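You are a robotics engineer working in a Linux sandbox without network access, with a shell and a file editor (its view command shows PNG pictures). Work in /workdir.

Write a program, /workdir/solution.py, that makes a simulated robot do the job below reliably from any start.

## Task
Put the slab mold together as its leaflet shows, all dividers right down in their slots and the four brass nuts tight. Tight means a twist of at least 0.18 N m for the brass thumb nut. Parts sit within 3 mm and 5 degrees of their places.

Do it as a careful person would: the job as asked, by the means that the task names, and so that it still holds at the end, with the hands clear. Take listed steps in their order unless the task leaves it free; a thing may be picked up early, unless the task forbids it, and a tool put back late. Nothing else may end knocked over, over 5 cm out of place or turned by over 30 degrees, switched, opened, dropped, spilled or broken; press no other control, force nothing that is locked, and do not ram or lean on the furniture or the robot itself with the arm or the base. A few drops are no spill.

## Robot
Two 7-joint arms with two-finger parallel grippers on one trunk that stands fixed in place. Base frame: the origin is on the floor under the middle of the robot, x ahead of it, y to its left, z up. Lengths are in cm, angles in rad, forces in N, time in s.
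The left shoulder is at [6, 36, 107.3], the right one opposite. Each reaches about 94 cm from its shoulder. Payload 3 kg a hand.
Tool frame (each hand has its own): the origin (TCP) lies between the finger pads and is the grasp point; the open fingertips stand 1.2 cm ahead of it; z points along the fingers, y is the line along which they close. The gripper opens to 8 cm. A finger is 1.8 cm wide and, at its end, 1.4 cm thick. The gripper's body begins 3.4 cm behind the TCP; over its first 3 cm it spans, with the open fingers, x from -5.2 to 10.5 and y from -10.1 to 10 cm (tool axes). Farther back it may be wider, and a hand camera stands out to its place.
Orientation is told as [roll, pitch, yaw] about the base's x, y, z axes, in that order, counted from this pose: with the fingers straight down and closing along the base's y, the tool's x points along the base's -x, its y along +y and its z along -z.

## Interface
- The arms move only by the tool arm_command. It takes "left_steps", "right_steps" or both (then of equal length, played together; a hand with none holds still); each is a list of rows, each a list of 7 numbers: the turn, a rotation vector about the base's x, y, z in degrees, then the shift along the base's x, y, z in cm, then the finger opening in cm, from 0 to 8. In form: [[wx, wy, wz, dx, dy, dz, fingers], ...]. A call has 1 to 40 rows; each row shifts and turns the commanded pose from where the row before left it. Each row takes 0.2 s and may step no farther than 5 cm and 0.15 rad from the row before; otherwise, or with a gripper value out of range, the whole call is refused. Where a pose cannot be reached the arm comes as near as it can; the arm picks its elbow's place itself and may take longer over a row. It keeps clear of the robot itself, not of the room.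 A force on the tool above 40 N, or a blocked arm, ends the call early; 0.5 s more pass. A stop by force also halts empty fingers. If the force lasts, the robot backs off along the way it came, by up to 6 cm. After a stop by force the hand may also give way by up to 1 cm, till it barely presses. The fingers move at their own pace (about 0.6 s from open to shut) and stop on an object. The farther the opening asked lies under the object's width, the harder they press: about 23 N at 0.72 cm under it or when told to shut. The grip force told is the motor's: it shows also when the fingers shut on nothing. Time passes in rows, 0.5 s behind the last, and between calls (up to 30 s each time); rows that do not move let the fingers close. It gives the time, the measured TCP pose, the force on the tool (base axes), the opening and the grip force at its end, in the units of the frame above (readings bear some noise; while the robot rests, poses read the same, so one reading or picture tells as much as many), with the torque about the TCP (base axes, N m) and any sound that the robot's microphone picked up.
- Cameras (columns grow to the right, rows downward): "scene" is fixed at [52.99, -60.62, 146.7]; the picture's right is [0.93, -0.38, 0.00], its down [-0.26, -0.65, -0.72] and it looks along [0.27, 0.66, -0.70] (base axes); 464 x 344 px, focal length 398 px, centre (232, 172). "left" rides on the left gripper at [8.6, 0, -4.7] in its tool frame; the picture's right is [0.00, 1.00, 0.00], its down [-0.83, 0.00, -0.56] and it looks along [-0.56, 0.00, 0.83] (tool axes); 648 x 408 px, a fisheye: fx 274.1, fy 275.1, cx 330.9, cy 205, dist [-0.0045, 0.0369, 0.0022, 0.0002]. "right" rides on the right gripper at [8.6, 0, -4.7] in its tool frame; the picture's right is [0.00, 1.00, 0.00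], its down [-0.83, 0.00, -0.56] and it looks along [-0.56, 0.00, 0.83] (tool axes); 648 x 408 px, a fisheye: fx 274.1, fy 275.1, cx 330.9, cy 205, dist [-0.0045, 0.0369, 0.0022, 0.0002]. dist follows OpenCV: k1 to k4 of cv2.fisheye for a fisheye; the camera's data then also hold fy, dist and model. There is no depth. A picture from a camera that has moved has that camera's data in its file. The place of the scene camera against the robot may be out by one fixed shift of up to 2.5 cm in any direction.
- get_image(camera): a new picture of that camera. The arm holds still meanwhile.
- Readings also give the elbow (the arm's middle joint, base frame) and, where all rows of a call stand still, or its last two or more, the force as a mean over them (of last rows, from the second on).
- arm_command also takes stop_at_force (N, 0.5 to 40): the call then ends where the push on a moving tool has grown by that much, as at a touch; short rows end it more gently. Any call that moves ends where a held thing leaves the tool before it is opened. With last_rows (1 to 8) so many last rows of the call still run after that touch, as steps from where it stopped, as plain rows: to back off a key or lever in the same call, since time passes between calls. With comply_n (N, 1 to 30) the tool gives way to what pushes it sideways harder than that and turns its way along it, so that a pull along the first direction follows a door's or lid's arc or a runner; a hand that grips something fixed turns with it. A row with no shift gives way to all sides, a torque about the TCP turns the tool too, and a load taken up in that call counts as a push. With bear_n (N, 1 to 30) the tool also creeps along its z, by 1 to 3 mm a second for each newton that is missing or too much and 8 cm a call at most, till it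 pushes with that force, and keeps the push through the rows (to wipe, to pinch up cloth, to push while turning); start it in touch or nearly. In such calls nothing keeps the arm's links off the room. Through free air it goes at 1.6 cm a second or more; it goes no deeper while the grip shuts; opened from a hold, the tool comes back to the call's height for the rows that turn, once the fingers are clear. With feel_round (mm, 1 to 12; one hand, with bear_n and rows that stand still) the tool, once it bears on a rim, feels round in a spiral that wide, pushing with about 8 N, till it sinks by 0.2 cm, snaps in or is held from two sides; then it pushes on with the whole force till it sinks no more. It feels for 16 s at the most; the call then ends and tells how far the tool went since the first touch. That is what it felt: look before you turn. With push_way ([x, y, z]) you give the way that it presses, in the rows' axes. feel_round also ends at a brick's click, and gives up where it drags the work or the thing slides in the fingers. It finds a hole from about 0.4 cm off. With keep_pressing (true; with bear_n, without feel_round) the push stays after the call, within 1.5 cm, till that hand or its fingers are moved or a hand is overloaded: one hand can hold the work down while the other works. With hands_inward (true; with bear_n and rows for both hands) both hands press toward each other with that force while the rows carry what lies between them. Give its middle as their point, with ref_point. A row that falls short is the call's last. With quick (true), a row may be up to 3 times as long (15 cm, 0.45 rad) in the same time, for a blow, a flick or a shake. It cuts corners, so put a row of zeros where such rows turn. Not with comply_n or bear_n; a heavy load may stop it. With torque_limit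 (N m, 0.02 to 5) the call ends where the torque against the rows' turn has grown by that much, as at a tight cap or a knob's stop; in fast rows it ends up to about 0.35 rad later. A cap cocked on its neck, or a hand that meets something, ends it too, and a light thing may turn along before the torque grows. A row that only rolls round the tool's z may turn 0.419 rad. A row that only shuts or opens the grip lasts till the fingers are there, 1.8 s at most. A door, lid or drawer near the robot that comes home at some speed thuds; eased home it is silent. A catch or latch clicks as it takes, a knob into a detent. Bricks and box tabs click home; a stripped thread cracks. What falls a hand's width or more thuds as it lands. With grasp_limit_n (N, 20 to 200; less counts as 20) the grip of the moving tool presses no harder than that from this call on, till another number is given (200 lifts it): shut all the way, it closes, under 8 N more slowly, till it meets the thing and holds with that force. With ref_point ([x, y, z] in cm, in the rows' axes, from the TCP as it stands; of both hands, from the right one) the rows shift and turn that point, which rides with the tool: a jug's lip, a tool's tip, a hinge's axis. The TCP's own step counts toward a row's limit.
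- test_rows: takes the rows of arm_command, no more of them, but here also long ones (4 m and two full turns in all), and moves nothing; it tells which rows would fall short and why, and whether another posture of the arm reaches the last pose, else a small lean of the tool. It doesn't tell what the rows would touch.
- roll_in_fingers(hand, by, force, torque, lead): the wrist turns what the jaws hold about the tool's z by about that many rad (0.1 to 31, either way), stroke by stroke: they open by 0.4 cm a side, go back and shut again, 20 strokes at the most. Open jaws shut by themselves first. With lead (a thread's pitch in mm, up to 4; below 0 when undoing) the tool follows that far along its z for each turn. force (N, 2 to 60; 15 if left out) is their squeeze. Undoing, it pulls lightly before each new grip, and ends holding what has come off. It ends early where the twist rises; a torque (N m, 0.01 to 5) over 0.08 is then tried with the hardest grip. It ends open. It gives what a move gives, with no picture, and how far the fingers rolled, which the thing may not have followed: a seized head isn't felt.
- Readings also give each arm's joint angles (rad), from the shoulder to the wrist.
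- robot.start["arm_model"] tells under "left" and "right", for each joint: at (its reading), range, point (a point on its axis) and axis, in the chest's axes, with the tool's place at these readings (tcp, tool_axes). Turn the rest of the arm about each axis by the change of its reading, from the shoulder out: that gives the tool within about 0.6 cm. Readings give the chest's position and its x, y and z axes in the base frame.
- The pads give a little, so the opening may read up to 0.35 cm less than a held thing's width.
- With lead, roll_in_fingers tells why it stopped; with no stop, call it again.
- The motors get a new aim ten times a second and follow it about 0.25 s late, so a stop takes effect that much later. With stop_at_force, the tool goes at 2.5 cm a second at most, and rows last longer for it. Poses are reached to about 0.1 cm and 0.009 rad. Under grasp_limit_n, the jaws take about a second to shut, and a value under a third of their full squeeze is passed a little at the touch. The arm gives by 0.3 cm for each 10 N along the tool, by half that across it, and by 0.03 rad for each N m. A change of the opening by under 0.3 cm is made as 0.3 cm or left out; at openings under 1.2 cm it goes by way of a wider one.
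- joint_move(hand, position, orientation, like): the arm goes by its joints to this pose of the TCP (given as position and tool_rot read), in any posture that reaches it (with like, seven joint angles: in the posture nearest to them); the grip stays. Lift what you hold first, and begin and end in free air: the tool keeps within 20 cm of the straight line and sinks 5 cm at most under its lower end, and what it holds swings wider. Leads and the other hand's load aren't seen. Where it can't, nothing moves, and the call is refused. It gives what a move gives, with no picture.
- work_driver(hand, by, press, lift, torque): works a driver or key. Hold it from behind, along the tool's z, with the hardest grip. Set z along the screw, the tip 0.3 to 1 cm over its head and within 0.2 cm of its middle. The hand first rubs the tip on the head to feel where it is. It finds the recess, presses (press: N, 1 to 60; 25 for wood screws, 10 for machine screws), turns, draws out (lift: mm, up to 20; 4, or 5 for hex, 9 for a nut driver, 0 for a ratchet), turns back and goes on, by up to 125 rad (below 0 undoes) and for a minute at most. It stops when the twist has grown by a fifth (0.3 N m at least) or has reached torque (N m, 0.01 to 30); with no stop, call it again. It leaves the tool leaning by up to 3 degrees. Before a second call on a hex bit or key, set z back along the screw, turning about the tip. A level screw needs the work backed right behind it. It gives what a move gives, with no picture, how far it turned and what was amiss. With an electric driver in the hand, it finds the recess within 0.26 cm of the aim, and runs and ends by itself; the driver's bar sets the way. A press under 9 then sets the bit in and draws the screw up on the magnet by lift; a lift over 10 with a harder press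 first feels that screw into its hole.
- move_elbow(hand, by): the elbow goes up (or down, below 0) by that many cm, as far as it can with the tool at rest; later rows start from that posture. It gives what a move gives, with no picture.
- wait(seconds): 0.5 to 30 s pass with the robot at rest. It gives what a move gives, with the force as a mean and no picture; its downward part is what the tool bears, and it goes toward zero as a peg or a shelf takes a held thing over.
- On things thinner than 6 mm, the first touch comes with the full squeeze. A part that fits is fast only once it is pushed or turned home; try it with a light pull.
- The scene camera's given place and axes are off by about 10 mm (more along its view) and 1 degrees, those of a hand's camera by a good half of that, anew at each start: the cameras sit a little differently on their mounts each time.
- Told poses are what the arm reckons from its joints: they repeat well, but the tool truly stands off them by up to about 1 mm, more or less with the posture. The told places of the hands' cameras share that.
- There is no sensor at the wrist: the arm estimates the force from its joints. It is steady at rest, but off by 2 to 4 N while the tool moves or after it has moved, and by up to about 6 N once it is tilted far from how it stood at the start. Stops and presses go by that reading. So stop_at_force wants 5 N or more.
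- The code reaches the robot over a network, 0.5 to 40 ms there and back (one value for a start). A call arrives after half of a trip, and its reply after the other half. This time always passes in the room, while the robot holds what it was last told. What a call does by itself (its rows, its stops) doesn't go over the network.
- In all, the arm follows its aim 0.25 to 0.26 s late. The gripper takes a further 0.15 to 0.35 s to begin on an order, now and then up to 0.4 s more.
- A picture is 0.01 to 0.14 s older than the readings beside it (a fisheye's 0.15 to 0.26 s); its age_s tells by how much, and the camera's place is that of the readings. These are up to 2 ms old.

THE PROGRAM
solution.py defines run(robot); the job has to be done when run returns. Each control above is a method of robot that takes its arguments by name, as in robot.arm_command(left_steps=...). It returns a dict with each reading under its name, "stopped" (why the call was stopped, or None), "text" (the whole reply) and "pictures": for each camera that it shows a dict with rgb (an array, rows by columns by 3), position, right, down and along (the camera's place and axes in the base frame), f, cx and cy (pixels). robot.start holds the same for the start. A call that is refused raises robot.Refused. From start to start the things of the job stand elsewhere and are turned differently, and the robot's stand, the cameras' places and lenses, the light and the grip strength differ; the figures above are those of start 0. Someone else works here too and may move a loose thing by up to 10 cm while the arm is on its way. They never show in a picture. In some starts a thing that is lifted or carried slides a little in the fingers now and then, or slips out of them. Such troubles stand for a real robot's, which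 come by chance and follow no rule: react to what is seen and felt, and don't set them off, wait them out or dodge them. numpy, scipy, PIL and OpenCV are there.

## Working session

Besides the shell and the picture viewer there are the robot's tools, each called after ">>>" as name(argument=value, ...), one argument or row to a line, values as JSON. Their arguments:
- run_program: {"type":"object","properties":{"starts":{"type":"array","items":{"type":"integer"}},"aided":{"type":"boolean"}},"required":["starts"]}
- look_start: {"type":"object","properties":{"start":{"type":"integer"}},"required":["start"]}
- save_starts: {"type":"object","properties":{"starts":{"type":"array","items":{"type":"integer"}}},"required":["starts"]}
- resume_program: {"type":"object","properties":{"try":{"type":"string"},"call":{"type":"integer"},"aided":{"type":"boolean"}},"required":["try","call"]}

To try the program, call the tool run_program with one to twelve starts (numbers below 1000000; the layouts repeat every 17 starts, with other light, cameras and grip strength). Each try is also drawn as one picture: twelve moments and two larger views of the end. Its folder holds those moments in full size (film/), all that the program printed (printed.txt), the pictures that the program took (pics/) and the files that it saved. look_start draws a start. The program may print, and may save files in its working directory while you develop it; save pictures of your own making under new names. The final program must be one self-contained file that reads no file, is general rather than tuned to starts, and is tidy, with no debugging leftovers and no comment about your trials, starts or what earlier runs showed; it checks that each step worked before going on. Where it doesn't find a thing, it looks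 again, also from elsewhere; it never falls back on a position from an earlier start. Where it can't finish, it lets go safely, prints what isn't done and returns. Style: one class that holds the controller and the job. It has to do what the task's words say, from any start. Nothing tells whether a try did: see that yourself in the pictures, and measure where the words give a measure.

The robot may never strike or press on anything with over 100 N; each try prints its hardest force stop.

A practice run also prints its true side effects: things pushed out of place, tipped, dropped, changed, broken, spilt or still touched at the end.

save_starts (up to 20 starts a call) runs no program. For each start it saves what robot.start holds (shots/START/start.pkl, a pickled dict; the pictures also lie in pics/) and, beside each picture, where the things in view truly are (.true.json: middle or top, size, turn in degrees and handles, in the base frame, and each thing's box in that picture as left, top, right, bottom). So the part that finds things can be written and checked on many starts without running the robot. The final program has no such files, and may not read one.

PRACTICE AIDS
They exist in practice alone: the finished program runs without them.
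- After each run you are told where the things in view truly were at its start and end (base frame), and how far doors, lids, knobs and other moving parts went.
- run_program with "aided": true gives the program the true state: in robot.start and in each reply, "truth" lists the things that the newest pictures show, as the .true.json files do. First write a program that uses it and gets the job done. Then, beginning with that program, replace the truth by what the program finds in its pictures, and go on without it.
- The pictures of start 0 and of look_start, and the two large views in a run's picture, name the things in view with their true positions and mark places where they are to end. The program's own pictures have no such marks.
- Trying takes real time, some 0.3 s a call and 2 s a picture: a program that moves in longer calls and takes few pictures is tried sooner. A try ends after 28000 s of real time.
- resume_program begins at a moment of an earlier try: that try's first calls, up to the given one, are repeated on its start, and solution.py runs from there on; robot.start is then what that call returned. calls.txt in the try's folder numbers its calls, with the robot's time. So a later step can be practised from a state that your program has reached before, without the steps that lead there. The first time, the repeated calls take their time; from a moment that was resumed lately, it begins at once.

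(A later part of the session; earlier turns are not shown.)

```bash
cd /workdir && cat src/a_head.py src/d_move.py
```

```text
"""Puts the slab mold together: long walls, short walls, long dividers, cross dividers, nuts.

Each part is a small model of boxes and cylinders. Its pose comes from fitting the model's edges to the pictures
of the hand cameras, which are first calibrated on the mold's base. Lengths are in cm, angles in rad, and poses
are 4 x 4 matrices. A part's frame has its origin under its middle, x along its length, and its grooves on -y.
"""
from contextlib import suppress
from functools import partial
from itertools import product
from operator import itemgetter
from types import SimpleNamespace as Record

import cv2
import numpy as np
from scipy import ndimage
from scipy.spatial.transform import Rotation

SIDE, OTHER = {'left': 1, 'right': -1}, {'left': 'right', 'right': 'left'}
DOWN = np.diag([-1., 1, -1, 1])
AREA = (54, 104, -38, 66)
ARM, WRIST, WRIST_OFFSET = 71.9, 20.7, 8.8
TRAVEL, HEADROOM = 15.5, 10.
FINGERTIP = 1.17
TIGHT = .25
SPACING = np.array([.15, .06, .15])

TABLE, WHITE, BROWN, BLUE, YELLOW, BRASS, STEEL, WOOD, DARK, HAND, ANY, LIT = range(12)
TOP_COLOUR = np.array([(140, 145, 145), (225, 220, 205), (140, 95, 75), (70, 110, 155), (190, 155, 55),
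                       (210, 175, 70), (150, 150, 150), (150, 110, 65), (30, 20, 16), (90, 90, 90)], float)
SIDE_COLOUR = TOP_COLOUR * np.array([1, .62, .55, .55, .6, .6, .8, .6, 1, 1])[:, None]

PLATE, WALL, STUD_TOP, NUT = 2.2, 4., 7.5, 1.4
STUD_X, STUD_Y, SHORT_X, BLUE_Y, YELLOW_X = 11.25, 6.9, 9.6, 2.05, (-5.49, -1.83, 1.83, 5.49)
HOLDER_FLOOR, HOLDER_PITCH = .6, 3.28
COUNT = {'long': 2, 'short': 2, 'blue': 2, 'yellow': 4, 'nut': 4}
TAKER = {'short': 'long', 'blue': 'short', 'yellow': 'long'}
STRIDE = {'long': 1.85, 'short': 1.35, 'blue': 2.1, 'yellow': 1.4}
WALLS, DIVIDERS = ('long', 'short'), ('blue', 'yellow')
NAME = {'long': 'long wall', 'short': 'short wall', 'blue': 'long divider', 'yellow': 'cross divider', 'nut': 'nut'}

# How far a pose may be off before a fit: along, across, up, roll, pitch, yaw.
ON_TABLE = (.5, .5, .05, .006, .003, .05)
IN_HOLDER = (.5, .5, .05, .06, .003, .05)
ANYHOW = (.5, .5, .5, .15, .15, .15)
ASTRAY = (.3, .3, .3, .04, .02, .02)
GRASPED = (.3, .1, .06, .002, .004, .002)
IN_MOLD = (.08, .08, .1, .01, .005, .006)
BASE_SPREAD = (.3, .3, .04, .001, .001, .02)
ARM_SPREAD = (.05, .05, .05, .0015, .0015, .0015)

inv, norm = np.linalg.inv, np.linalg.norm


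def pose(shift=(0, 0, 0), turn=(0, 0, 0)):
    frame = np.eye(4)
    frame[:3, :3], frame[:3, 3] = Rotation.from_rotvec(turn).as_matrix(), shift
    return frame


def level(x, y, z, yaw=0.):
    return pose((x, y, z), (0, 0, yaw))


def raised(frame, height):
    return pose((0, 0, height)) @ frame


def tool(place, yaw, lean=0.):
    """A tool pose with the fingers down; a positive lean lifts the camera."""
    return level(*place, yaw) @ pose(turn=(0, lean, 0)) @ DOWN


def apply(frame, points):
    return np.asarray(points) @ frame[:3, :3].T + frame[:3, 3]


def twist(frame):
    return np.r_[frame[:3, 3], Rotation.from_matrix(frame[:3, :3]).as_rotvec()]


def heading(frame):
    return np.arctan2(frame[1, 0], frame[0, 0])


def wrapped(angle):
    return (angle + np.pi) % (2 * np.pi) - np.pi


def ramp(value, start, end):
    return np.clip((value - start) / (end - start), 0, 1)


def reversal(kind):
    """The change of pose that turns a nut upside down, or a wall's grooves to its other side."""
    return pose((0, 0, NUT), (np.pi, 0, 0)) if kind == 'nut' else pose(turn=(0, 0, np.pi))


def told_camera(shot):
    camera = pose(shot['position'])
    camera[:3, :3] = Rotation.from_matrix(np.c_[shot['right'], shot['down'], shot['along']]).as_matrix()
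    return camera


def link(frame, spread=None):
    """A pose that a fit may change, with the spread (3 shifts, 3 turns) of the belief in it; None is fixed."""
    return Record(frame=frame.copy(), belief=frame.copy(), spread=spread)


def product_of(links):
    frame = np.eye(4)
    for item in links:
        frame = frame @ item.frame
    return frame


def comb(length, y0, y1, z0, z1, cuts=()):
    """The boxes that are left of a bar after the cuts, each given as (middle, width)."""
    ends = [-length / 2] + [e for x, w in sorted(cuts) for e in (x - w / 2, x + w / 2)] + [length / 2]
    return [((a, y0, z0), (b, y1, z1)) for a, b in zip(ends[::2], ends[1::2])]


def skin_of(boxes, posts=()):
    """Points all over the outside of boxes and posts."""
    points = []
    for low, high in boxes:
        grid = np.array(list(product(*(np.linspace(a, b, int((b - a) / .6) + 2) for a, b in zip(low, high)))))
        points.extend(grid[((grid == low) | (grid == high)).any(1)])
    for (x, y, radius, foot, top, _), angle in product(posts, np.arange(24) * np.pi / 12):
        heights = np.linspace(foot, top, int((top - foot) / .6) + 2)
        points.extend((x + radius * np.cos(angle), y + radius * np.sin(angle), z) for z in heights)
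    return np.array(points)


def solid(material, sharp, blunt=(), posts=(), holes=(), rounding=0.):
    """A shape of boxes and upright posts (x, y, radius, foot, top, material), with points along its edges.

    The blunt boxes stand for chamfered or rounded parts: their crosswise edges don't show.
    """
    boxes = np.array([*sharp, *blunt], float).reshape(-1, 2, 3)
    points, tangents, outward = [], [], []
    for (number, (low, high)), axis, a, b in product(enumerate(boxes), range(3), (0, 1), (0, 1)):
        if axis == 1 and number >= len(sharp):
            continue
        across, count = [k for k in range(3) if k != axis], max(1, round((high - low)[axis] / SPACING[axis]))
        line = np.tile(low, (count, 1))
        line[:, across] += (high - low)[across] * (a, b)
        line[:, axis] += (np.arange(count) + .5) * (high - low)[axis] / count
        corners = np.dot(list(product((-1, 1), repeat=2)), np.eye(3)[across])
        beside = (line[:, None] - .01 * corners)[:, :, None]
        filled = ((beside > boxes[:, 0]) & (beside < boxes[:, 1])).all(3).any(2)
        edge = filled.sum(1) % 2 == 1
        points.append(line[edge])
        tangents.append(np.tile(np.eye(3)[axis], (edge.sum(), 1)))
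        outward.append((filled @ corners * (filled.sum(1, keepdims=True) == 1))[edge])
    for x, y, radius, z in [(*ring[:3], z) for ring in (*posts, *holes) for z in ring[3:5]]:
        angle = np.linspace(0, 2 * np.pi, int(radius * 52), endpoint=False)
        points.append(np.c_[x + radius * np.cos(angle), y + radius * np.sin(angle), z + 0 * angle])
        tangents.append(np.c_[-np.sin(angle), np.cos(angle), 0 * angle])
        outward.append(0 * points[-1])
    points = np.vstack(points)
    return Record(material=material, boxes=boxes, posts=posts, holes=holes, rounding=rounding, points=points,
                  tangents=np.vstack(tangents), outward=np.vstack(outward), skin=skin_of(boxes, posts),
                  bounds=np.array([points.min(0), points.max(0)]))


def mold_shapes():
    narrow, pair = [(x, .45) for x in YELLOW_X], [(-BLUE_Y, .45), (BLUE_Y, .45)]
    wide, mouths = [(-SHORT_X, 1.35), (SHORT_X, 1.35)], [(x, .72) for x in YELLOW_X]
    tab, tab_top = comb(2.6, -.15, .15, WALL, 5.4), comb(2.6, -.15, .15, 5.4, 5.9)
    studs = [(a * STUD_X, b * STUD_Y, .3, PLATE, STUD_TOP, STEEL) for a in (-1, 1) for b in (-1, 1)]
    return {
        'base': solid(WHITE, comb(26, -8.6, 8.6, 0, PLATE), posts=studs, rounding=.1),
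        'long': solid(BROWN, comb(24.4, -.3, .9, 0, WALL) + comb(24.4, -.9, -.3, 0, WALL, narrow + wide),
                      holes=[(a * STUD_X, 0, .37, 0, WALL) for a in (-1, 1)], rounding=.1),
        'short': solid(BROWN, comb(13, -.1, .6, 0, WALL) + comb(13, -.6, -.1, 0, WALL, pair), rounding=.1),
        'blue': solid(BLUE, comb(18.8, -.15, .15, 0, 1.9) + comb(18.8, -.15, .15, 1.9, 3.85, [(x, .42) for x in YELLOW_X])
                      + comb(18.8, -.15, .15, 3.85, WALL, [(0, 18)]) + tab,
                      comb(18, -.15, .15, 3.85, WALL, mouths) + tab_top),
        'yellow': solid(YELLOW, comb(13, -.15, .15, 2, WALL) + comb(13, -.15, .15, 0, 2, pair) + tab, tab_top),
        'nut': solid(BRASS, [], posts=[(0, 0, 1.25, .4, NUT, BRASS), (0, 0, .75, 0, .4, BRASS)],
                     holes=[(0, 0, .34, 0, NUT)]),
        'holder': solid(WOOD, comb(11.2, -9.5, 9.5, 0, HOLDER_FLOOR) + comb(9.6, -9.5, 9.5, HOLDER_FLOOR, 1.8, [(0, 6.4)]))}


def gripper_boxes(width, extra=0.):
    """The gripper at an opening as boxes in the tool frame, each grown by the extra."""
    boxes = [((-1.3, -10.2, -5), (1.3, 10.2, -3.4)), ((-3, -10.2, -10), (3, 10.2, -4.2)),
             ((-5.2, -1.5, -8.2), (0, 1.5, -4.3)), ((0, -1.5, -12), (10.5, 1.5, -5.4)),
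             ((7.6, -1.5, -8), (9.6, 1.5, -4.7)), ((-5, -5, -28), (5, 5, -10))]
    finger = (0, 1.4, -.7, FINGERTIP), (0, 1.7, -1.1, -.7), (.1, 2.1, -1.7, -1.1), (.3, 2.6, -3.4, -1.7)
    for side, (y0, y1, z0, z1) in product((-1, 1), finger):
        near, far = sorted(side * (width / 2 + np.array([y0, y1])))
        boxes.append(((-.9, near, z0), (.9, far, z1)))
    return np.array(boxes) + np.array([[-extra], [extra]])


def lowest(frame, boxes):
    """The height of the lowest corner of each box, given in a frame."""
    return frame[2, 3] + (boxes * frame[2, :3]).min(1).sum(1)


def posture(shape, quarter):
    """The pose in which a shape rests on a level frame after so many quarter turns about its length."""
    frame = pose(turn=(quarter * np.pi / 2, 0, 0)) @ pose((0, 0, -min(WALL, shape.bounds[1, 2]) / 2))
    return raised(frame, -lowest(frame, shape.bounds[None])[0])


def quarter_of(up):
    """The number of quarter turns about its length at which a part lies, given the upward direction in its axes."""
    return round(np.arctan2(up[1], up[2]) / (np.pi / 2)) % 4


def cheapest(plans):
    return min((plan for plan in plans if plan and np.isfinite(plan.cost)), key=lambda plan: plan.cost, default=None)


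def box_distance(points, boxes):
    """The signed distance from each point to the nearest box."""
    gap = abs(points[:, None] - boxes.mean(1)) - (boxes[:, 1] - boxes[:, 0]) / 2
    return (norm(np.maximum(gap, 0), axis=2) + np.minimum(gap.max(2), 0)).min(1)


def slab_hits(origin, directions, boxes):
    """Where rays enter each box, where they leave it, and where they enter its three slabs."""
    scale = 1 / np.where(abs(directions) < 1e-9, 1e-9, directions)[:, None]
    first, second = (boxes[:, 0] - origin) * scale, (boxes[:, 1] - origin) * scale
    entries = np.minimum(first, second)
    return entries.max(2), np.maximum(first, second).min(2), entries


def shape_hits(shape, origin, directions):
    """The depth, the normal and the material at which rays in the shape's frame meet it."""
    rows = np.arange(len(directions))
    depth, normal = np.full(len(rows), np.inf), np.zeros((len(rows), 3))
    material = np.full(len(rows), shape.material)
    if len(shape.boxes):
        enter, leave, entries = slab_hits(origin, directions, shape.boxes)
        enter = np.where((enter < leave) & (enter > 0), enter, np.inf)
        depth, axis = enter.min(1), entries[rows, enter.argmin(1)].argmax(1)
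        normal[rows, axis] = -np.sign(directions[rows, axis])
    for x, y, radius, foot, top, skin in shape.posts:
        offset, flat, rise = origin[:2] - (x, y), directions[:, :2], directions[:, 2] + 1e-12
        square, half = (flat ** 2).sum(1) + 1e-12, flat @ offset
        root = np.sqrt(np.maximum(half ** 2 - square * (offset @ offset - radius ** 2), 0))
        caps, mantle = np.sort([(foot - origin[2]) / rise, (top - origin[2]) / rise], 0), (-half - root) / square
        enter = np.maximum(caps[0], mantle)
        hit = (enter < np.minimum(caps[1], (root - half) / square)) & (enter > 0) & (enter < depth)
        outward = np.where((caps[0] > mantle)[:, None], np.outer(-np.sign(rise), (0, 0, 1)),
                           np.c_[(offset + enter[:, None] * flat) / radius, 0 * rise])
        depth[hit], normal[hit], material[hit] = enter[hit], outward[hit], skin
    spot = origin + np.where(np.isfinite(depth), depth, 0)[:, None] * directions
    for x, y, radius, _, _ in shape.holes:
        material[(norm(spot[:, :2] - (x, y), axis=1) < radius) & (abs(normal[:, 2]) > .5)] = DARK
    if shape.material == BROWN:
        material[((spot > shape.bounds[0] + .01) & (spot < shape.bounds[1] - .01)).all(1)] = DARK
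    return depth, normal, material


def cast(origin, directions, scene, table):
    """Follows rays into a list of (shape, pose); gives their depth, the index met, its material and its normal."""
    depth = np.where(directions[:, 2] < -1e-3, (table - .02 - origin[2]) / np.minimum(directions[:, 2], -1e-3), 1e4)
    index, material = np.full(len(depth), -1), np.full(len(depth), TABLE)
    normals = np.tile((0, 0, 1.), (len(depth), 1))
    for k, (shape, frame) in enumerate(scene):
        start, ways = (origin - frame[:3, 3]) @ frame[:3, :3], directions @ frame[:3, :3]
        enter, leave, _ = slab_hits(start, ways, shape.bounds[None])
        near = np.flatnonzero((enter[:, 0] < np.minimum(leave[:, 0], depth)) & (leave[:, 0] > 0))
        if len(near):
            reach, normal, skin = shape_hits(shape, start, ways[near])
            hit = reach < depth[near]
            rays = near[hit]
            depth[rays], index[rays], material[rays] = reach[hit], k, skin[hit]
            normals[rays] = normal[hit] @ frame[:3, :3].T
    return depth, index, material, normals


def fisheye(lens, angle):
    return angle * np.polyval([*lens.dist[::-1], 1], angle ** 2)


def project(lens, points):
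    """The pixels of points given in the camera's frame."""
    radius = np.hypot(points[..., 0], points[..., 1]) + 1e-12
    scale = fisheye(lens, np.arctan2(radius, points[..., 2]).clip(0, 1.6)) / radius
    return lens.centre + lens.focal * points[..., :2] * scale[..., None]


def rays_of(lens, pixels):
    """The unit directions of pixels in the camera's frame."""
    flat, angles = (pixels - lens.centre) / lens.focal, np.linspace(0, 1.6, 400)
    radius = norm(flat, axis=-1, keepdims=True) + 1e-12
    angle = np.interp(radius, fisheye(lens, angles), angles)
    return np.concatenate([np.sin(angle) * flat / radius, np.cos(angle)], -1)


def in_picture(lens, pixels):
    return ((pixels > 5) & (pixels < lens.size - 6)).all(-1) & (norm((pixels - lens.centre) / lens.focal, axis=-1) < 1.1)


def tone(colour):
    """Colours on a scale on which a shadow shifts all three channels alike."""
    return np.log(np.maximum(colour, 0) + 25)


def colour_classes(image):
    """How much each pixel of a balanced picture looks like each material, from 0 to 255."""
    smooth = cv2.GaussianBlur(image, (0, 0), .8)
    log = np.log(smooth + 6)
    red, blue = log[..., 0] - log[..., 1], log[..., 2] - log[..., 1]
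    tint, hue, light = np.hypot(red, blue), np.degrees(np.arctan2(-blue, red)), smooth.mean(2) / 144
    classes = {ANY: np.maximum(ramp(tint, .1, .16), ramp(light, 1.2, 1.35)),
               LIT: ramp(light, .7, .9),
               WHITE: ramp(tint, .24, .18) * ramp(light, 1.12, 1.3),
< truncated lines 314-416 >
...""Takes hands out of the way, to their own side, and gives the arms their natural posture again."""
        for hand in set(hands) - self.parked:
            place = [62, 46 * SIDE[hand], self.table + 24]
            self.rise(hand)
            try:
                self.reading = self.robot.joint_move(hand=hand, position=place, orientation=[0, 0, 0],
                                                     like=[0, .2, 0, 2.1, 0, .8, 0])
                self.aim[hand] = self.tool_pose(hand) if self.reading['stopped'] else tool(place, 0)
            except self.robot.Refused:
                self.move(hand, tool(place, 0))
            self.parked.add(hand)

    # ------------------------------------------------------------------ planning

    def obstacles(self, *left_out):
        """Points on everything that stands about, but for the things left out and those in a hand."""
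        points = [self.clutter]
        for thing in self.things:
            if not isinstance(thing.carrier, str) and all(thing is not other for other in left_out):
                points.append(apply(self.where(thing), thing.shape.skin))
        return np.vstack(points)

    def pose_cost(self, hand, frame, opening, obstacles):
        """How awkward a tool pose is for the reach, the wrist and the room around the gripper."""
        spare = self.spare_reach(hand, frame)
        if spare < .8 or frame[2, 2] > -.4 or opening > 8:
            return np.inf
        boxes, turned = gripper_boxes(opening), abs(self.attitude(hand, frame)[6] - self.wrist_middle(hand, frame))
        heights = lowest(frame, boxes) - self.table
        if turned > 2.7 or heights[:6].min() < .8 or heights.min() < -.25:
            return np.inf
        local = apply(inv(frame), obstacles)
        room = box_distance(local[(abs(local + (0, 0, 12)) < (11.5, 11.2, 14.1)).all(1)], boxes).min(initial=9)
        if room < .1:
            return np.inf
        return .4 * max(0, 3.5 - spare) ** 2 + .2 * turned + 4 * max(0, turned - 2.3) + 6 * max(0, .9 - room) ** 2

    def failures(self, frame):
        """The cost of trying a tool pose again at which the hand has failed before."""
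        return 4 * sum(abs(frame - failed).max() < .3 for failed in self.failed_picks)

    def grasps(self, part):
        """The ways to take a part as it lies: by its faces or, if it lies flat, by its top and bottom edges.

        Each has a cost, a tool pose in the part's frame, and the turn by which the closing fingers bring the part
        into line. By a ready grasp it can go into its slot, an outer one leaves its top free for the other hand,
        and a tipping one leans so far that a nut can be turned toward upright.
        """
        nut, wall, roll = part.kind == 'nut', part.kind in WALLS, np.arctan2(*self.where(part)[2, 1:3])
        offsets = (0,) if nut else np.arange(-4, 5) * STRIDE[part.kind]
        for quarter in [quarter_of(self.where(part)[2])] if nut else range(4):
            flat, lying = quarter % 2, posture(part.shape, quarter)
            yaws = np.arange(0, 2 * np.pi, np.pi / 12 if nut and not flat else np.pi) + nut * np.pi / 2
            slants = [(tilt, wrapped(quarter * np.pi / 2 + tilt - roll)) for tilt in np.arange(-3, 4) / 5]
            turns = [(8 * abs(tilt) + (20 if flat else 6) * abs(slant), (slant, 0, 0))
                     for tilt, slant in slants if abs(slant) < (.3 if flat else .65)]
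            if wall and not quarter and abs(roll) < .1:
                turns += [(20 * abs(skew), (0, 0, skew)) for skew in np.arange(-4, 5) / 4 if skew]
            turns = [(0, (0, 0, 0))] if nut else turns
            for offset, yaw, lean in product(offsets, yaws, np.radians(np.arange(-35, 46, 5))) if turns else ():
                tab = part.kind in DIVIDERS and not (offset or quarter)
                height = lying[2, 3] + WALL * (not quarter) - .8 + 1.6 * tab
                if nut or flat:
                    tips = .15 if not nut else .25 if quarter == 2 else .45
                    height = tips + (FINGERTIP - .3) * np.cos(lean) + .9 * abs(np.sin(lean))
                frame = inv(lying) @ tool((offset, 0, height), yaw, lean) @ pose((0, 0, -.3))
                outer = flat and -.4 < lean < -.15 and frame[0, 3] * np.sign(frame[0, 0]) > 5.3
                tipping = nut and quarter and abs(lean) > .4 and (quarter == 2 or frame[2, 2] < 0)
                for cost, turn in turns:
                    yield Record(cost=cost + .5 * abs(offset) + max(3 * lean, -4 * lean), pose=frame, turn=turn,
                                 quarter=quarter, flat=flat, lean=lean, outer=outer, tipping=tipping,
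                                 ready=tab or (not quarter and (nut or wall)))

    @staticmethod
    def span(part, frame, clearance=0.):
        """The opening at which fingers at this pose in the part's frame go round it."""
        x, y, z = apply(inv(frame), part.shape.skin).T
        span = 2 * abs(y[(abs(x) < 1.1) & (z < FINGERTIP + .2)]).max(initial=0)
        return max(1.4, span + clearance) if clearance else span

    def plan(self, part, grasps, goals, hands=SIDE):
        """The cheapest way to take a part by one of the grasps and set it at one of the goals (cost, pose)."""
        here, others, best = self.where(part), self.obstacles(part), Record(cost=np.inf)
        around, place_costs = np.vstack([others, apply(here, part.shape.skin)]), {}
        there = others if part.slot is None else self.obstacles(self.base, *self.fitted())
        least = min((extra for extra, _ in goals), default=np.inf)
        covered = part.slot is None and any(self.room(part, raised(here, height), others) < .2 for height in range(2, 8))
        for grasp, hand in product(sorted(grasps, key=lambda grasp: grasp.cost), hands):
            if grasp.cost + least >= best.cost:
                break
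            turned = pose(grasp.pose[:3, 3], grasp.turn) @ pose(-grasp.pose[:3, 3])
            frame = here @ turned @ grasp.pose
            if self.spare_reach(hand, frame) < .8 or (grasp.turn[2] and self.room(part, here @ turned, others) < .7):
                continue
            openings = [self.span(part, turned @ grasp.pose, clearance) for clearance in (.9, .45)]
            cost, opening = min((self.pose_cost(hand, frame, opening, around), opening) for opening in openings)
            cost += grasp.cost + self.failures(frame)
            for k, (extra, goal) in enumerate(goals):
                key = hand, k, id(grasp.pose)
                if cost + extra < best.cost and key not in place_costs:
                    place_costs[key] = self.pose_cost(hand, goal @ grasp.pose, self.span(part, grasp.pose, .9), there)
                if cost + extra + place_costs.get(key, np.inf) < best.cost:
                    best = Record(cost=cost + extra + place_costs[key], part=part, start=here, goal=goal, hand=hand,
                                  grasp=grasp, frame=frame, opening=opening, handover=None)
        best.cost += 25 * covered
        return cheapest([best])

    def plan_handover(self, part, goals):
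        """The cheapest way to pick up a flat part near one end and pass it to the hand that sets it at a goal."""
        plans, grasps, others = [], [grasp for grasp in self.grasps(part) if grasp.outer], self.obstacles(part)
        for giver, sense in product(SIDE, (1, -1)):
            meeting = pose((68, 0, self.table + 20), (0, -1.15, 0)) @ level(0, 0, 0, sense * SIDE[giver] * np.pi / 2)
            plan = self.plan(part, [grasp for grasp in grasps if sense * grasp.pose[0, 3] > 0], [(8, meeting)], [giver])
            offsets, height = (np.arange(3) * STRIDE[part.kind], 3.5) if part.kind in WALLS else ([0], 5.1)
            for offset, (extra, goal) in product(offsets, goals) if plan else ():
                grasp = tool((-sense * offset, 0, height), np.pi * (sense < 0))
                cost = extra + offset + self.pose_cost(OTHER[giver], goal @ grasp, self.span(part, grasp, .9), others)
                plans.append(Record(**{**vars(plan), 'cost': plan.cost + cost, 'goal': goal,
                                       'handover': Record(hand=OTHER[giver], meeting=meeting, pose=grasp)}))
        return cheapest(plans)

    def rated_places(self, part, quarter, places):
        """Adds to the cost of each place (cost, pose) how awkward it is to take the part from there; the best first."""
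        others, rated = self.obstacles(part), []
        grasps = sorted(((grasp.cost + 15 * (not (grasp.ready or grasp.outer or grasp.tipping)), grasp.pose)
                         for grasp in self.grasps(self.thing(part.kind, posture(part.shape, quarter)))
                         if norm(grasp.turn) < .01 and (grasp.outer or grasp.tipping or not grasp.lean)), key=itemgetter(0))
        openings = [self.span(part, grasp, .9) for _, grasp in grasps]
        for extra, frame in places:
            least, near = 40, others[norm(others[:, :2] - frame[:2, 3], axis=1) < 25]
            for ((cost, grasp), opening), hand in product(zip(grasps, openings), SIDE):
                if cost < least:
                    least = min(least, cost + self.pose_cost(hand, frame @ grasp, opening, near))
            rated.append((extra + least, frame))
        return sorted(rated, key=itemgetter(0))

    def plan_shift(self, part, avoid):
        """The cheapest way to carry a part to a free place, lying as it does."""
        grasps, plans = list(self.grasps(part)), []
        for quarter in {grasp.quarter for grasp in grasps}:
            goals = self.resting_places(part, quarter, avoid)
            goals = self.rated_places(part, quarter, goals) if quarter else goals
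            plans.append(self.plan(part, [grasp for grasp in grasps if grasp.quarter == quarter], goals[:30]))
        return cheapest(plans)

    def plan_tip(self, nut):
        """The cheapest way to take a nut that lies wrong and set it down tipped over toward upright."""
        quarter, plans = quarter_of(self.where(nut)[2]), []
        places = self.resting_places(nut, 1.15 if quarter == 2 else .3)[:80]
        for grasp in self.grasps(nut):
            spins = [pose(turn=(0, 0, turn - np.arctan2(*grasp.pose[1::-1, 1]))) for turn in (0, np.pi)]
            goals = [(cost, frame @ spin) for (cost, frame), spin in product(places, spins)
                     if quarter == 2 or spin[0, 0] > 0]
            plans.append(grasp.tipping and self.plan(nut, [grasp], goals))
        return cheapest(plans)

    def drag_places(self, part):
        """The free places (cost, pose) to which a part could be drawn over the table, the best first."""
        here, others, quarter, places = self.where(part), self.obstacles(part), quarter_of(self.where(part)[2]), []
        lying = posture(part.shape, quarter)
        for way in np.array(list(product(np.arange(-15, 15.1, 1.5), np.arange(-15, 15.1, 1.5), [0]))):
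            goal = level(*((here @ inv(lying))[:2, 3] + way[:2]), self.table, heading(here)) @ lying
            if 2 < norm(way) < 16 and self.margin(part, goal) > 1.5 and self.room(part, goal, others) > .5:
                steps = np.outer(np.arange(.5, norm(way), .5), way / norm(way))
                rubbing = sum(self.room(part, pose(step) @ here, others) < .25 for step in steps)
                places.append((.3 * norm(way) + rubbing, goal))
        return self.rated_places(part, quarter, places)

    def plan_drag(self, part):
        """The cheapest way to press the shut fingers on a part and draw it to a place where it can be taken."""
        here, others, goals, best = self.where(part), self.obstacles(part), self.drag_places(part)[:25], Record(cost=99)
        skin, middle = apply(here, part.shape.skin), min(WALL, part.shape.bounds[1, 2]) / 2
        for hand, along, turn, lean in product(SIDE, (0, -.35, .35, -.7, .7), np.arange(12) * np.pi / 6, (0, -.35, .35)):
            spot = along * part.shape.bounds[1, 0], 0, middle
            under = norm(skin[:, :2] - apply(here, spot)[:2], axis=1) < 1.5
            frame = tool((*apply(here, spot)[:2], skin[under, 2].max() + FINGERTIP), heading(here) + turn, lean)
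            cost = 6 * abs(along) + 4 * abs(lean) + self.pose_cost(hand, frame, 0, others) + self.failures(frame)
            for extra, goal in goals:
                if cost + extra < best.cost:
                    way = (apply(goal, spot) - apply(here, spot)) * (1, 1, 0)
                    fall = 0, 0, apply(goal, part.shape.skin)[:, 2].max() - skin[under, 2].max()
                    extra += max(self.pose_cost(hand, pose(share * (way + fall)) @ frame, 0, others)
                                 for share in (.3, .65, 1))
                    if cost + extra < best.cost:
                        best = Record(cost=cost + extra, part=part, hand=hand, frame=frame, way=way)
        return best if best.cost < 99 else None

    @staticmethod
    def room(thing, frame, points):
        """How far the nearest of the points is from a thing at this pose."""
        local, bounds = apply(inv(frame), points), thing.shape.bounds
        return box_distance(local[((local > bounds[0] - 5) & (local < bounds[1] + 5)).all(1)], bounds[None]).min(initial=5)

    def resting_places(self, part, quarter=0, avoid=()):
        """Free places (cost, pose) to set a part down within easy reach, clear of the base poses to avoid."""
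        here, others, lying, places = self.where(part), self.obstacles(part), posture(part.shape, quarter), []
        nut = part.kind == 'nut'
        for x, y in product(np.arange(60, 83, 2.), np.arange(*AREA[2:], 2.)):
            near = others[norm(others[:, :2] - (x, y), axis=1) < part.shape.bounds[1, 0] + 5]
            spare = sorted(self.spare_reach(hand, tool((x, y, self.table + 3), 0)) for hand in SIDE)
            for yaw in np.arange(1 if nut and not quarter else 8) * np.pi / 8 if spare[1] > 1.5 else ():
                frame = level(x, y, self.table, yaw) @ lying
                room = min(self.room(part, frame, near), self.margin(part, frame) - 1.5)
                if room > .8 and not self.in_way(part, frame, avoid):
                    cost = .1 * norm((frame - here)[:2, 3]) + max(0, 4 - room) + max(0, 5 - spare[nut or not quarter])
                    places += [(cost, level(x, y, self.table, yaw + turn) @ lying) for turn in (0, np.pi)]
        if part.kind == 'short' and avoid and not quarter:
            taken = [other.link.frame[1, 3] for other in self.things if other.carrier is self.base]
            places += [(-3, self.where(self.base) @ level(0, y, PLATE, turn)) for y in (-2, 2) for turn in (0, np.pi)
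                       if all(abs(y - other) > 2.5 for other in taken)]
        return sorted(places, key=itemgetter(0))

    def in_way(self, thing, frame, base_poses):
        """Whether a thing at this pose would touch the base at one of these poses."""
        points = apply(frame, thing.shape.skin)
        return any(self.room(self.base, base, points) < 1 for base in base_poses)
```

```bash
cd /workdir && sed -n 305,325p src/a_head.py; sed -n 1,100p src/d_move.py
```

```text
def colour_classes(image):
    """How much each pixel of a balanced picture looks like each material, from 0 to 255."""
    smooth = cv2.GaussianBlur(image, (0, 0), .8)
    log = np.log(smooth + 6)
    red, blue = log[..., 0] - log[..., 1], log[..., 2] - log[..., 1]
    tint, hue, light = np.hypot(red, blue), np.degrees(np.arctan2(-blue, red)), smooth.mean(2) / 144
    classes = {ANY: np.maximum(ramp(tint, .1, .16), ramp(light, 1.2, 1.35)),
               LIT: ramp(light, .7, .9),
               WHITE: ramp(tint, .24, .18) * ramp(light, 1.12, 1.3),
               BROWN: ramp(tint, .14, .22) * ramp(hue, 5, 15) * ramp(hue, 52, 44),
               BLUE: ramp(-red, .08, .14) * ramp(blue - red, .05, .15),
               YELLOW: ramp(tint, .3, .5) * ramp(hue, 62, 70) * ramp(hue, 110, 100),
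               WOOD: ramp(tint, .2, .3) * ramp(hue, 30, 40) * ramp(hue, 80, 70)}
    classes[BRASS] = np.maximum(classes[YELLOW], ramp(light, 1.15, 1.35) * ramp(abs(hue - 85), 35, 25))
    return {material: np.uint8(255 * share) for material, share in classes.items()}



    # ------------------------------------------------------------------ moving

    @staticmethod
    def check(condition, mishap):
        """Breaks off the present attempt unless the condition holds."""
        if not condition:
            raise InterruptedError(mishap)

    def wrist_middle(self, hand, frame):
        """The yaw at which the wrist stands in the middle of its range, for a tool at this place."""
        x, y, _ = frame[:3, 3] - self.shoulder[hand]
        return np.arctan2(y, x) - .8 * SIDE[hand]

    def attitude(self, hand, frame):
        """A tool pose as place, tilt and yaw, with the yaw counted the way round that the wrist can go."""
        axis = np.cross((0, 0, 1), -frame[:3, 2])
        tilt = axis * np.arccos(min(1, -frame[2, 2])) / max(norm(axis), 1e-9)
        middle = self.wrist_middle(hand, frame)
        return np.r_[frame[:3, 3], tilt, middle + wrapped(heading(pose(turn=-tilt) @ frame @ DOWN) - middle)]

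    def spare_reach(self, hand, frame):
        """By how much the arm could stretch farther at this tool pose."""
        x, y, z = (self.shoulder[hand] - frame[:3, 3]) @ frame[:3, :3]
        return ARM - np.hypot(np.hypot(x, y) - WRIST_OFFSET, z + WRIST)

    def within_reach(self, hand, frame):
        """The tool pose, drawn toward the shoulder as far as the arm's reach asks."""
        step = pose(.01 * (self.shoulder[hand] - frame[:3, 3]) * (1, 1, 0))
        while self.spare_reach(hand, frame) < 1.5:
            frame = step @ frame
        return frame

    def follow(self, hand, poses, opening=None, **options):
        """Moves through tool poses, one a row; tells whether the move ran to its end."""
        self.opening[hand] = self.opening[hand] if opening is None else opening
        rows = [np.r_[np.degrees(twist(after @ inv(before))[3:]), (after - before)[:3, 3], self.opening[hand]].tolist()
                for before, after in zip([self.aim[hand]] + poses, poses)]
        for first in range(0, len(rows), 40):
            self.reading = self.robot.arm_command(**{hand + '_steps': rows[first:first + 40]}, **options)
            if self.reading['stopped']:
                break
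        miss = twist(inv(poses[-1]) @ self.tool_pose(hand))
        arrived = not self.reading['stopped'] and norm(miss[:3]) < .6 and norm(miss[3:]) < .1
        cut_short = self.reading['stopped'] or ('out of reach' in self.reading['text'] and not arrived)
        self.aim[hand] = self.tool_pose(hand) if cut_short else poses[-1]
        if part := self.load(hand):
            self.check(self.holds(part), f'a {NAME[part.kind]} slipped out of the fingers')
        return arrived

    def holds(self, part):
        """Whether the fingers are still on the part."""
        return self.reading[part.carrier + '_grip_width'] > .55 * part.width

    def move(self, hand, goal, opening=None, step=3.5, **options):
        start, end = self.attitude(hand, self.aim[hand]), self.attitude(hand, goal)
        way = end - start
        count = int(max(norm(way[:3]) / step, (norm(way[3:6]) + abs(way[6])) / .14)) + 1
        poses = [pose(a[:3], a[3:6]) @ level(0, 0, 0, a[6]) @ DOWN for a in np.linspace(start, end, count + 1)[1:]]
        return self.follow(hand, poses, opening, **options)

    def grip(self, hand, opening):
        self.follow(hand, [self.aim[hand]] * 7, opening)
        return self.reading[hand + '_grip_width']

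    def overhead(self, hand, frame):
        """The tool pose, raised if need be till the hand and its load pass over everything."""
        bottom = lowest(frame, gripper_boxes(8)).min()
        if part := self.load(hand):
            bottom = min(bottom, lowest(frame @ self.in_hand(part), part.shape.bounds[None])[0])
        return raised(frame, max(0, self.table + TRAVEL - frame[2, 3], self.table + HEADROOM - bottom))

    def rise(self, hand):
        goal = self.overhead(hand, self.aim[hand])
        way = (goal - self.aim[hand])[2, 3]
        return way < .05 or (self.move(hand, raised(self.aim[hand], min(way, 1.5)), step=.5, stop_at_force=20)
                             and self.move(hand, goal, step=1.5))

    def travel(self, hand, goal, opening=None):
        """Goes to a pose over the top of everything; larger turns are made near the robot, where there is room."""
        self.park(OTHER[hand])
        self.parked.discard(hand)
        if not self.rise(hand):
            return False
        start, over = self.aim[hand], self.overhead(hand, goal)
        stops = [over, goal]
        if norm(twist(inv(start) @ goal)[3:]) > .3:
            out = (start[:2, 3] + goal[:2, 3]) / 2 - self.shoulder[hand][:2]
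            middle = np.r_[self.shoulder[hand][:2] + out * np.clip(norm(out), 58, 69) / norm(out),
                           max(start[2, 3], over[2, 3])]
            stops = [self.within_reach(hand, pose(middle - frame[:3, 3]) @ frame) for frame in (start, goal)] + stops
        return all(self.move(hand, stop, opening) for stop in stops if not np.allclose(stop, self.aim[hand]))

    def park(self, *hands):
        """Takes hands out of the way, to their own side, and gives the arms their natural posture again."""
        for hand in set(hands) - self.parked:
            place = [62, 46 * SIDE[hand], self.table + 24]
            self.rise(hand)
            try:
                self.reading = self.robot.joint_move(hand=hand, position=place, orientation=[0, 0, 0],
```

```bash
cd /workdir && sed -n 1,260p src/e_job.py
```

```text
    # ------------------------------------------------------------------ keeping track

    def views_from(self, hand, frames):
        return [self.look(hand, ARM_SPREAD) for frame in frames
                if self.spare_reach(hand, frame) > 1.4 and self.travel(hand, frame, 8.)]

    def sweep(self):
        """Pictures of the whole table from straight above, from places that change each time."""
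        views, shift = [], (0, 3, -3)[self.sweeps % 3]
        self.sweeps += 1
        for hand, side in sorted(SIDE.items(), reverse=True):
            ys = [y + shift for y in (-26, -15, -4, 7, 20, 32, 44, 56) if side * (y - 6) > -3][::-side]
            places = [(63 + abs(shift), y) for y in ys] + [(80 + shift, y) for y in ys[::-1]]
            frames = [tool((x, y, self.table + 20), 0) for x, y in places]
            views += self.views_from(hand, [tool(frame[:3, 3], self.wrist_middle(hand, frame) - 2.2 * side, .5)
                                            for frame in frames])
        return views

    def circle(self, place):
        """Pictures of one place from all round."""
        hand = 'left' if place[1] > 0 else 'right'
        middle = self.wrist_middle(hand, pose(place))
        frames = [tool((*place[:2], self.table + 17), middle + turn) @ pose((3, 0, 0)) for turn in np.arange(-2, 3) * 1.2]
        return self.views_from(hand, [self.within_reach(hand, frame) for frame in frames])

    def survey(self):
        """Finds the base, calibrates the cameras on it, then finds the parts and whatever else stands about."""
        views = self.sweep()
        places = self.base_places(views, WHITE)
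        if not places:
            return False
        self.base = self.thing('base', places[0])
        x, y, _ = places[0][:3, 3]
        for hand, side in SIDE.items():
            aside = np.clip(y + 5 * side, *sorted((0, 36 * side)))
            views += self.views_from(hand, [tool((x - back, aside, self.table + 17), yaw * side, lean) for back, yaw, lean
                                            in ((6, -1.57, 0), (8, 0, -.35), (12, 0, .17), (8, 1.05, 0))])
        if not self.calibrate(views):
            return False
        self.things, self.home = [self.base], self.where(self.base)
        self.take_stock(views)
        self.scenery = self.clutter
        return True

    def take_stock(self, views):
        """Finds the missing parts, looking closer at those that don't stand upright, and maps the rest."""
        self.find_parts(views)
        self.find_parts(views)
        for kind in self.missing():
            for place in self.patches(views, kind)[:4]:
                if kind in self.missing():
                    views = views + self.circle(place)
                    self.find_stray(views, kind, place)
        self.map_table(views)

    def search(self):
        """Looks over the table anew, after something turned out not to be where it was."""
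        views = self.sweep()
        self.find_mold(views)
        self.confirm(views, self.loose())
        self.take_stock(views)

    def view_slot(self, kind, slot, hand, frame):
        """Pictures from over both ends of a slot, with the tool turned as it is at a pose."""
        over, views = self.overhead(hand, frame), []
        sight, eye = over[:3, :3] @ (-.37, 0, .93), (over @ self.mount[hand].frame)[:3, 3]
        ends = self.shapes[kind].bounds * (1, 0, 0) + (0, np.clip(inv(slot)[1, 3], -5, 5), WALL)
        for end in apply(self.where(self.base) @ slot, ends):
            shift = end + sight * (eye - end)[2] / sight[2] - eye
            self.check(self.travel(hand, self.within_reach(hand, pose(shift) @ over)), 'the way to the mold is blocked')
            views.append(self.look(hand))
        return views

    def follow_holder(self, view):
        """Measures the holder, which is easily nudged, and takes the dividers in it to have moved along."""
        for holder in self.loose('holder'):
            before = self.where(holder)
            self.measure([view], [holder], reach=1)
            moved = self.where(holder) @ inv(before)
            for divider in self.loose(*DIVIDERS):
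                if self.room(holder, before, self.where(divider)[None, :3, 3]) < .1:
                    divider.link.frame, divider.link.belief = moved @ divider.link.frame, moved @ divider.link.belief

    def measure_mold(self, views):
        self.check(self.measure(views, [self.base] + self.fitted()), 'the mold is not where it was')

    # ------------------------------------------------------------------ taking and setting down

    def follow_part(self, plan):
        """The plan's tool pose, moved and turned as far as the part has turned out to be off."""
        moved = self.where(plan.part) @ inv(plan.start)
        return level(*apply(moved, plan.frame[:3, 3]), heading(moved)) @ pose(-plan.frame[:3, 3]) @ plan.frame

    def reach_to(self, part, hand, frame):
        self.move(hand, frame, step=.5, stop_at_force=10)
        self.check(norm((self.aim[hand] - frame)[:3, 3]) < .4, f'the way to a {NAME[part.kind]} is blocked')

    def approach(self, plan):
        """Puts the open fingers round the part, looking at it on the way; False if the plan no longer suits."""
        part, hand, back = plan.part, plan.hand, pose((0, 0, -3))
        things = [part] if part.slot is None else [self.base] + self.fitted()
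        over = raised(plan.frame @ back, max(0, self.table + TRAVEL - 3.5 - (plan.frame @ back)[2, 3]))
        self.failed_picks.append(plan.frame)
        self.check(self.travel(hand, over, plan.opening), f'the way to a {NAME[part.kind]} is blocked')
        view = self.look(hand)
        if part.kind in DIVIDERS:
            self.follow_holder(view)
        self.check(self.measure([view], things, reach=1), f'a {NAME[part.kind]} is not where it was')
        if self.turned_round(part, view) or np.isinf(self.pose_cost(hand, self.follow_part(plan), plan.opening,
                                                                    self.obstacles(part))):
            self.failed_picks.pop()
            return False
        frame = self.follow_part(plan)
        self.move(hand, raised(frame @ back, max(0, (self.aim[hand] - frame @ back)[2, 3])))
        self.move(hand, frame @ back, step=.5, stop_at_force=10)
        self.reach_to(part, hand, frame)
        if part.slot is None:
            view = self.look(hand)
            self.check(self.measure([view], things, (5, 2)) or part.match > .2,
                       f'a {NAME[part.kind]} is not where it was')
            self.reach_to(part, hand, frame := self.follow_part(plan))
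        if plan.grasp.flat and part.kind in DIVIDERS:
            self.move(hand, raised(frame, -.6), step=.08, stop_at_force=6)
        plan.depth = (inv(frame) @ self.tool_pose(hand))[:3, 3] * plan.grasp.flat
        return True

    def shut_on(self, part, hand, grasp):
        """Shuts the fingers at a pose in the part's frame; tells whether they are on it."""
        width = self.span(part, grasp)
        if not .55 * width < self.grip(hand, 0.) < width + .3:
            return False
        part.carrier, part.slot, part.width, part.grasp = hand, None, width, link(inv(grasp))
        part.link = link(np.eye(4), ASTRAY if abs(grasp[2, 1]) > .5 else GRASPED)
        return True

    def take(self, part, hand, grasp):
        """Shuts the fingers on the part, lifts it and measures how it sits in them."""
        opening, part.origin = self.opening[hand], self.where(part)
        if not (self.shut_on(part, hand, grasp) and self.rise(hand)):
            self.forget(part)
            self.grip(hand, opening)
            self.check(False, f'a {NAME[part.kind]} did not come along')
        self.measure([self.look(hand)], [part])

    def pick(self, plan):
        if not self.approach(plan):
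            return False
        self.take(plan.part, plan.hand, plan.grasp.pose @ pose(plan.depth))
        self.failed_picks.pop()
        if plan.handover:
            self.hand_over(plan)
        return True

    def steady(self, part, view):
        """Measures the held part again; tells whether it sits in the fingers as it did."""
        frame = part.link.frame
        return self.measure([view], [part], (8, 4, 2)) and norm((part.link.frame - frame)[:3, 3]) < .25

    def hold_at(self, part, frame):
        """The tool pose that brings the held part to this pose."""
        return frame @ inv(self.in_hand(part))

    def let_go(self, part, frame, spread):
        """Opens the hand, leaving the part at a pose on the table or on the base."""
        hand, opening = part.carrier, self.span(part, inv(self.in_hand(part)), .9)
        on_base = lowest(frame, part.shape.bounds[None])[0] > self.table + 1
        self.rest(part, self.base if on_base else None, frame, spread)
        self.grip(hand, opening)

    def set_down(self, part, frame):
        """Brings the held part over a pose, lowers it till it rests there and opens the hand."""
        hand, goal = part.carrier, self.hold_at(part, frame)
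        there = self.travel(hand, raised(goal, 5))
        self.move(hand, raised(self.aim[hand], (goal - self.aim[hand])[2, 3] - .3), step=.25, stop_at_force=8)
        self.let_go(part, frame, ON_TABLE if part.kind not in DIVIDERS and frame[2, 2] > .9 else ASTRAY)
        self.check(there, 'the way to a free place is blocked')

    def spare_place(self, part):
        """A free place on the table for the held part, the way up that it is held; else where it came from."""
        hand, others, quarter = part.carrier, self.obstacles(), quarter_of(-self.in_hand(part)[2])
        least, best = np.inf, part.origin
        for cost, frame in self.resting_places(part, quarter):
            goal = self.hold_at(part, frame)
            cost += abs(self.attitude(hand, goal) - self.attitude(hand, self.aim[hand]))[6]
            if cost < least and (cost := cost + self.pose_cost(hand, goal, part.width + .9, others)) < least:
                least, best = cost, frame
        return best

    def regrip(self, part):
        """Stands the held part on the table between the opened fingers, where it rights itself, and takes it anew."""
        hand, grasp, place = part.carrier, inv(part.grasp.frame), self.spare_place(part)
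        self.set_down(part, place)
        self.move(hand, place @ grasp, step=.25, stop_at_force=8)
        view = self.look(hand)
        self.check(self.measure([view], [part], reach=2), f'a {NAME[part.kind]} is not where it was put')
        self.check(not self.turned_round(part, view), f'a {NAME[part.kind]} stands the other way round')
        along = (inv(place) @ self.where(part))[0, 3]
        self.move(hand, place @ pose((along, 0, 0)) @ grasp, step=.25, stop_at_force=8)
        self.take(part, hand, grasp)

    def hand_over(self, plan):
        """Holds out a part that was picked up flat, and takes it by its top with the other hand."""
        part, giver, taker, grasp = plan.part, plan.hand, plan.handover.hand, plan.handover.pose
        self.check(self.travel(giver, self.hold_at(part, plan.handover.meeting)), 'the hands do not meet')
        self.check(self.measure([self.look(giver)], [part], reach=1), f'a {NAME[part.kind]} has shifted in the fingers')
        self.parked.discard(taker)
        ready = self.where(part) @ grasp @ pose((0, 0, -5))
        way = pose((0, 18 * SIDE[taker], 4)) @ ready, ready
        self.check(all(self.move(taker, stop, 4.) for stop in way), 'the hands do not meet')
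        self.measure([self.look(taker)], [part])
        self.check(self.move(taker, self.where(part) @ grasp, step=.5, stop_at_force=10), 'the hands do not meet')
        self.check(self.shut_on(part, taker, grasp), f'a {NAME[part.kind]} was not handed over')
        part.origin = plan.goal
        self.grip(giver, WALL + 1.5)
        self.move(giver, self.aim[giver] @ pose((0, 0, -5)), step=1)
        self.move(giver, pose((0, 18 * SIDE[giver], 0)) @ self.aim[giver])
        self.park(giver)
        self.measure([self.look(taker)], [part])

    def drag(self, plan):
        """Presses the shut fingers on a part, draws it over the table and looks where it has come to lie."""
        part, hand = plan.part, plan.hand
        self.failed_picks.append(plan.frame)
        self.check(self.travel(hand, self.overhead(hand, plan.frame), 0.), f'the way to a {NAME[part.kind]} is blocked')
        self.check(self.measure([self.look(hand)], [part]), f'a {NAME[part.kind]} is not where it was')
        self.move(hand, raised(plan.frame, -1), step=.25, stop_at_force=6)
        self.move(hand, pose(plan.way) @ self.aim[hand], step=.25, bear_n=7, push_way=[0, 0, -1])
        self.aim[hand] = self.tool_pose(hand)
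        self.forget(part)
        self.search()

    def shift(self, parts, avoid=()):
        """Moves the handiest of these parts to a better place: turned up, else carried as it lies, else dragged."""
        quarters = [(part, quarter_of(self.where(part)[2])) for part in parts]
        tipping = cheapest(self.plan_tip(part) for part, quarter in quarters if part.kind == 'nut' and quarter)
        plan = (tipping or cheapest(self.plan_handover(part, self.resting_places(part, 0, avoid)[:60])
                                    for part, quarter in quarters if part.kind in WALLS and quarter % 2)
                or cheapest(self.plan_shift(part, avoid) for part in parts))
        if not plan:
            plan = cheapest(map(self.plan_drag, parts))
            self.check(plan, f'a {NAME[parts[0].kind]} is out of reach')
            self.drag(plan)
        elif self.pick(plan):
            self.set_down(plan.part, plan.goal)
            if tipping:
                self.forget(plan.part)
                self.search()

    # ------------------------------------------------------------------ fitting parts into the mold

    def slots(self, kind):
        """Where parts of a kind belong, in the base's frame, the ones nearer to the robot first."""
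        frames = {'long': [level(0, s * STUD_Y, PLATE, (1 - s) * np.pi / 2) for s in (1, -1)],
                  'short': [level(s * SHORT_X, 0, PLATE, -s * np.pi / 2) for s in (1, -1)],
                  'blue': [level(0, s * BLUE_Y, PLATE) for s in (1, -1)],
                  'yellow': [level(x, 0, PLATE, np.pi / 2) for x in YELLOW_X],
                  'nut': [level(a * STUD_X, b * STUD_Y, PLATE + WALL) for a in (1, -1) for b in (1, -1)]}[kind]
        return sorted(frames, key=lambda frame: round((self.home @ frame)[0, 3]))
```

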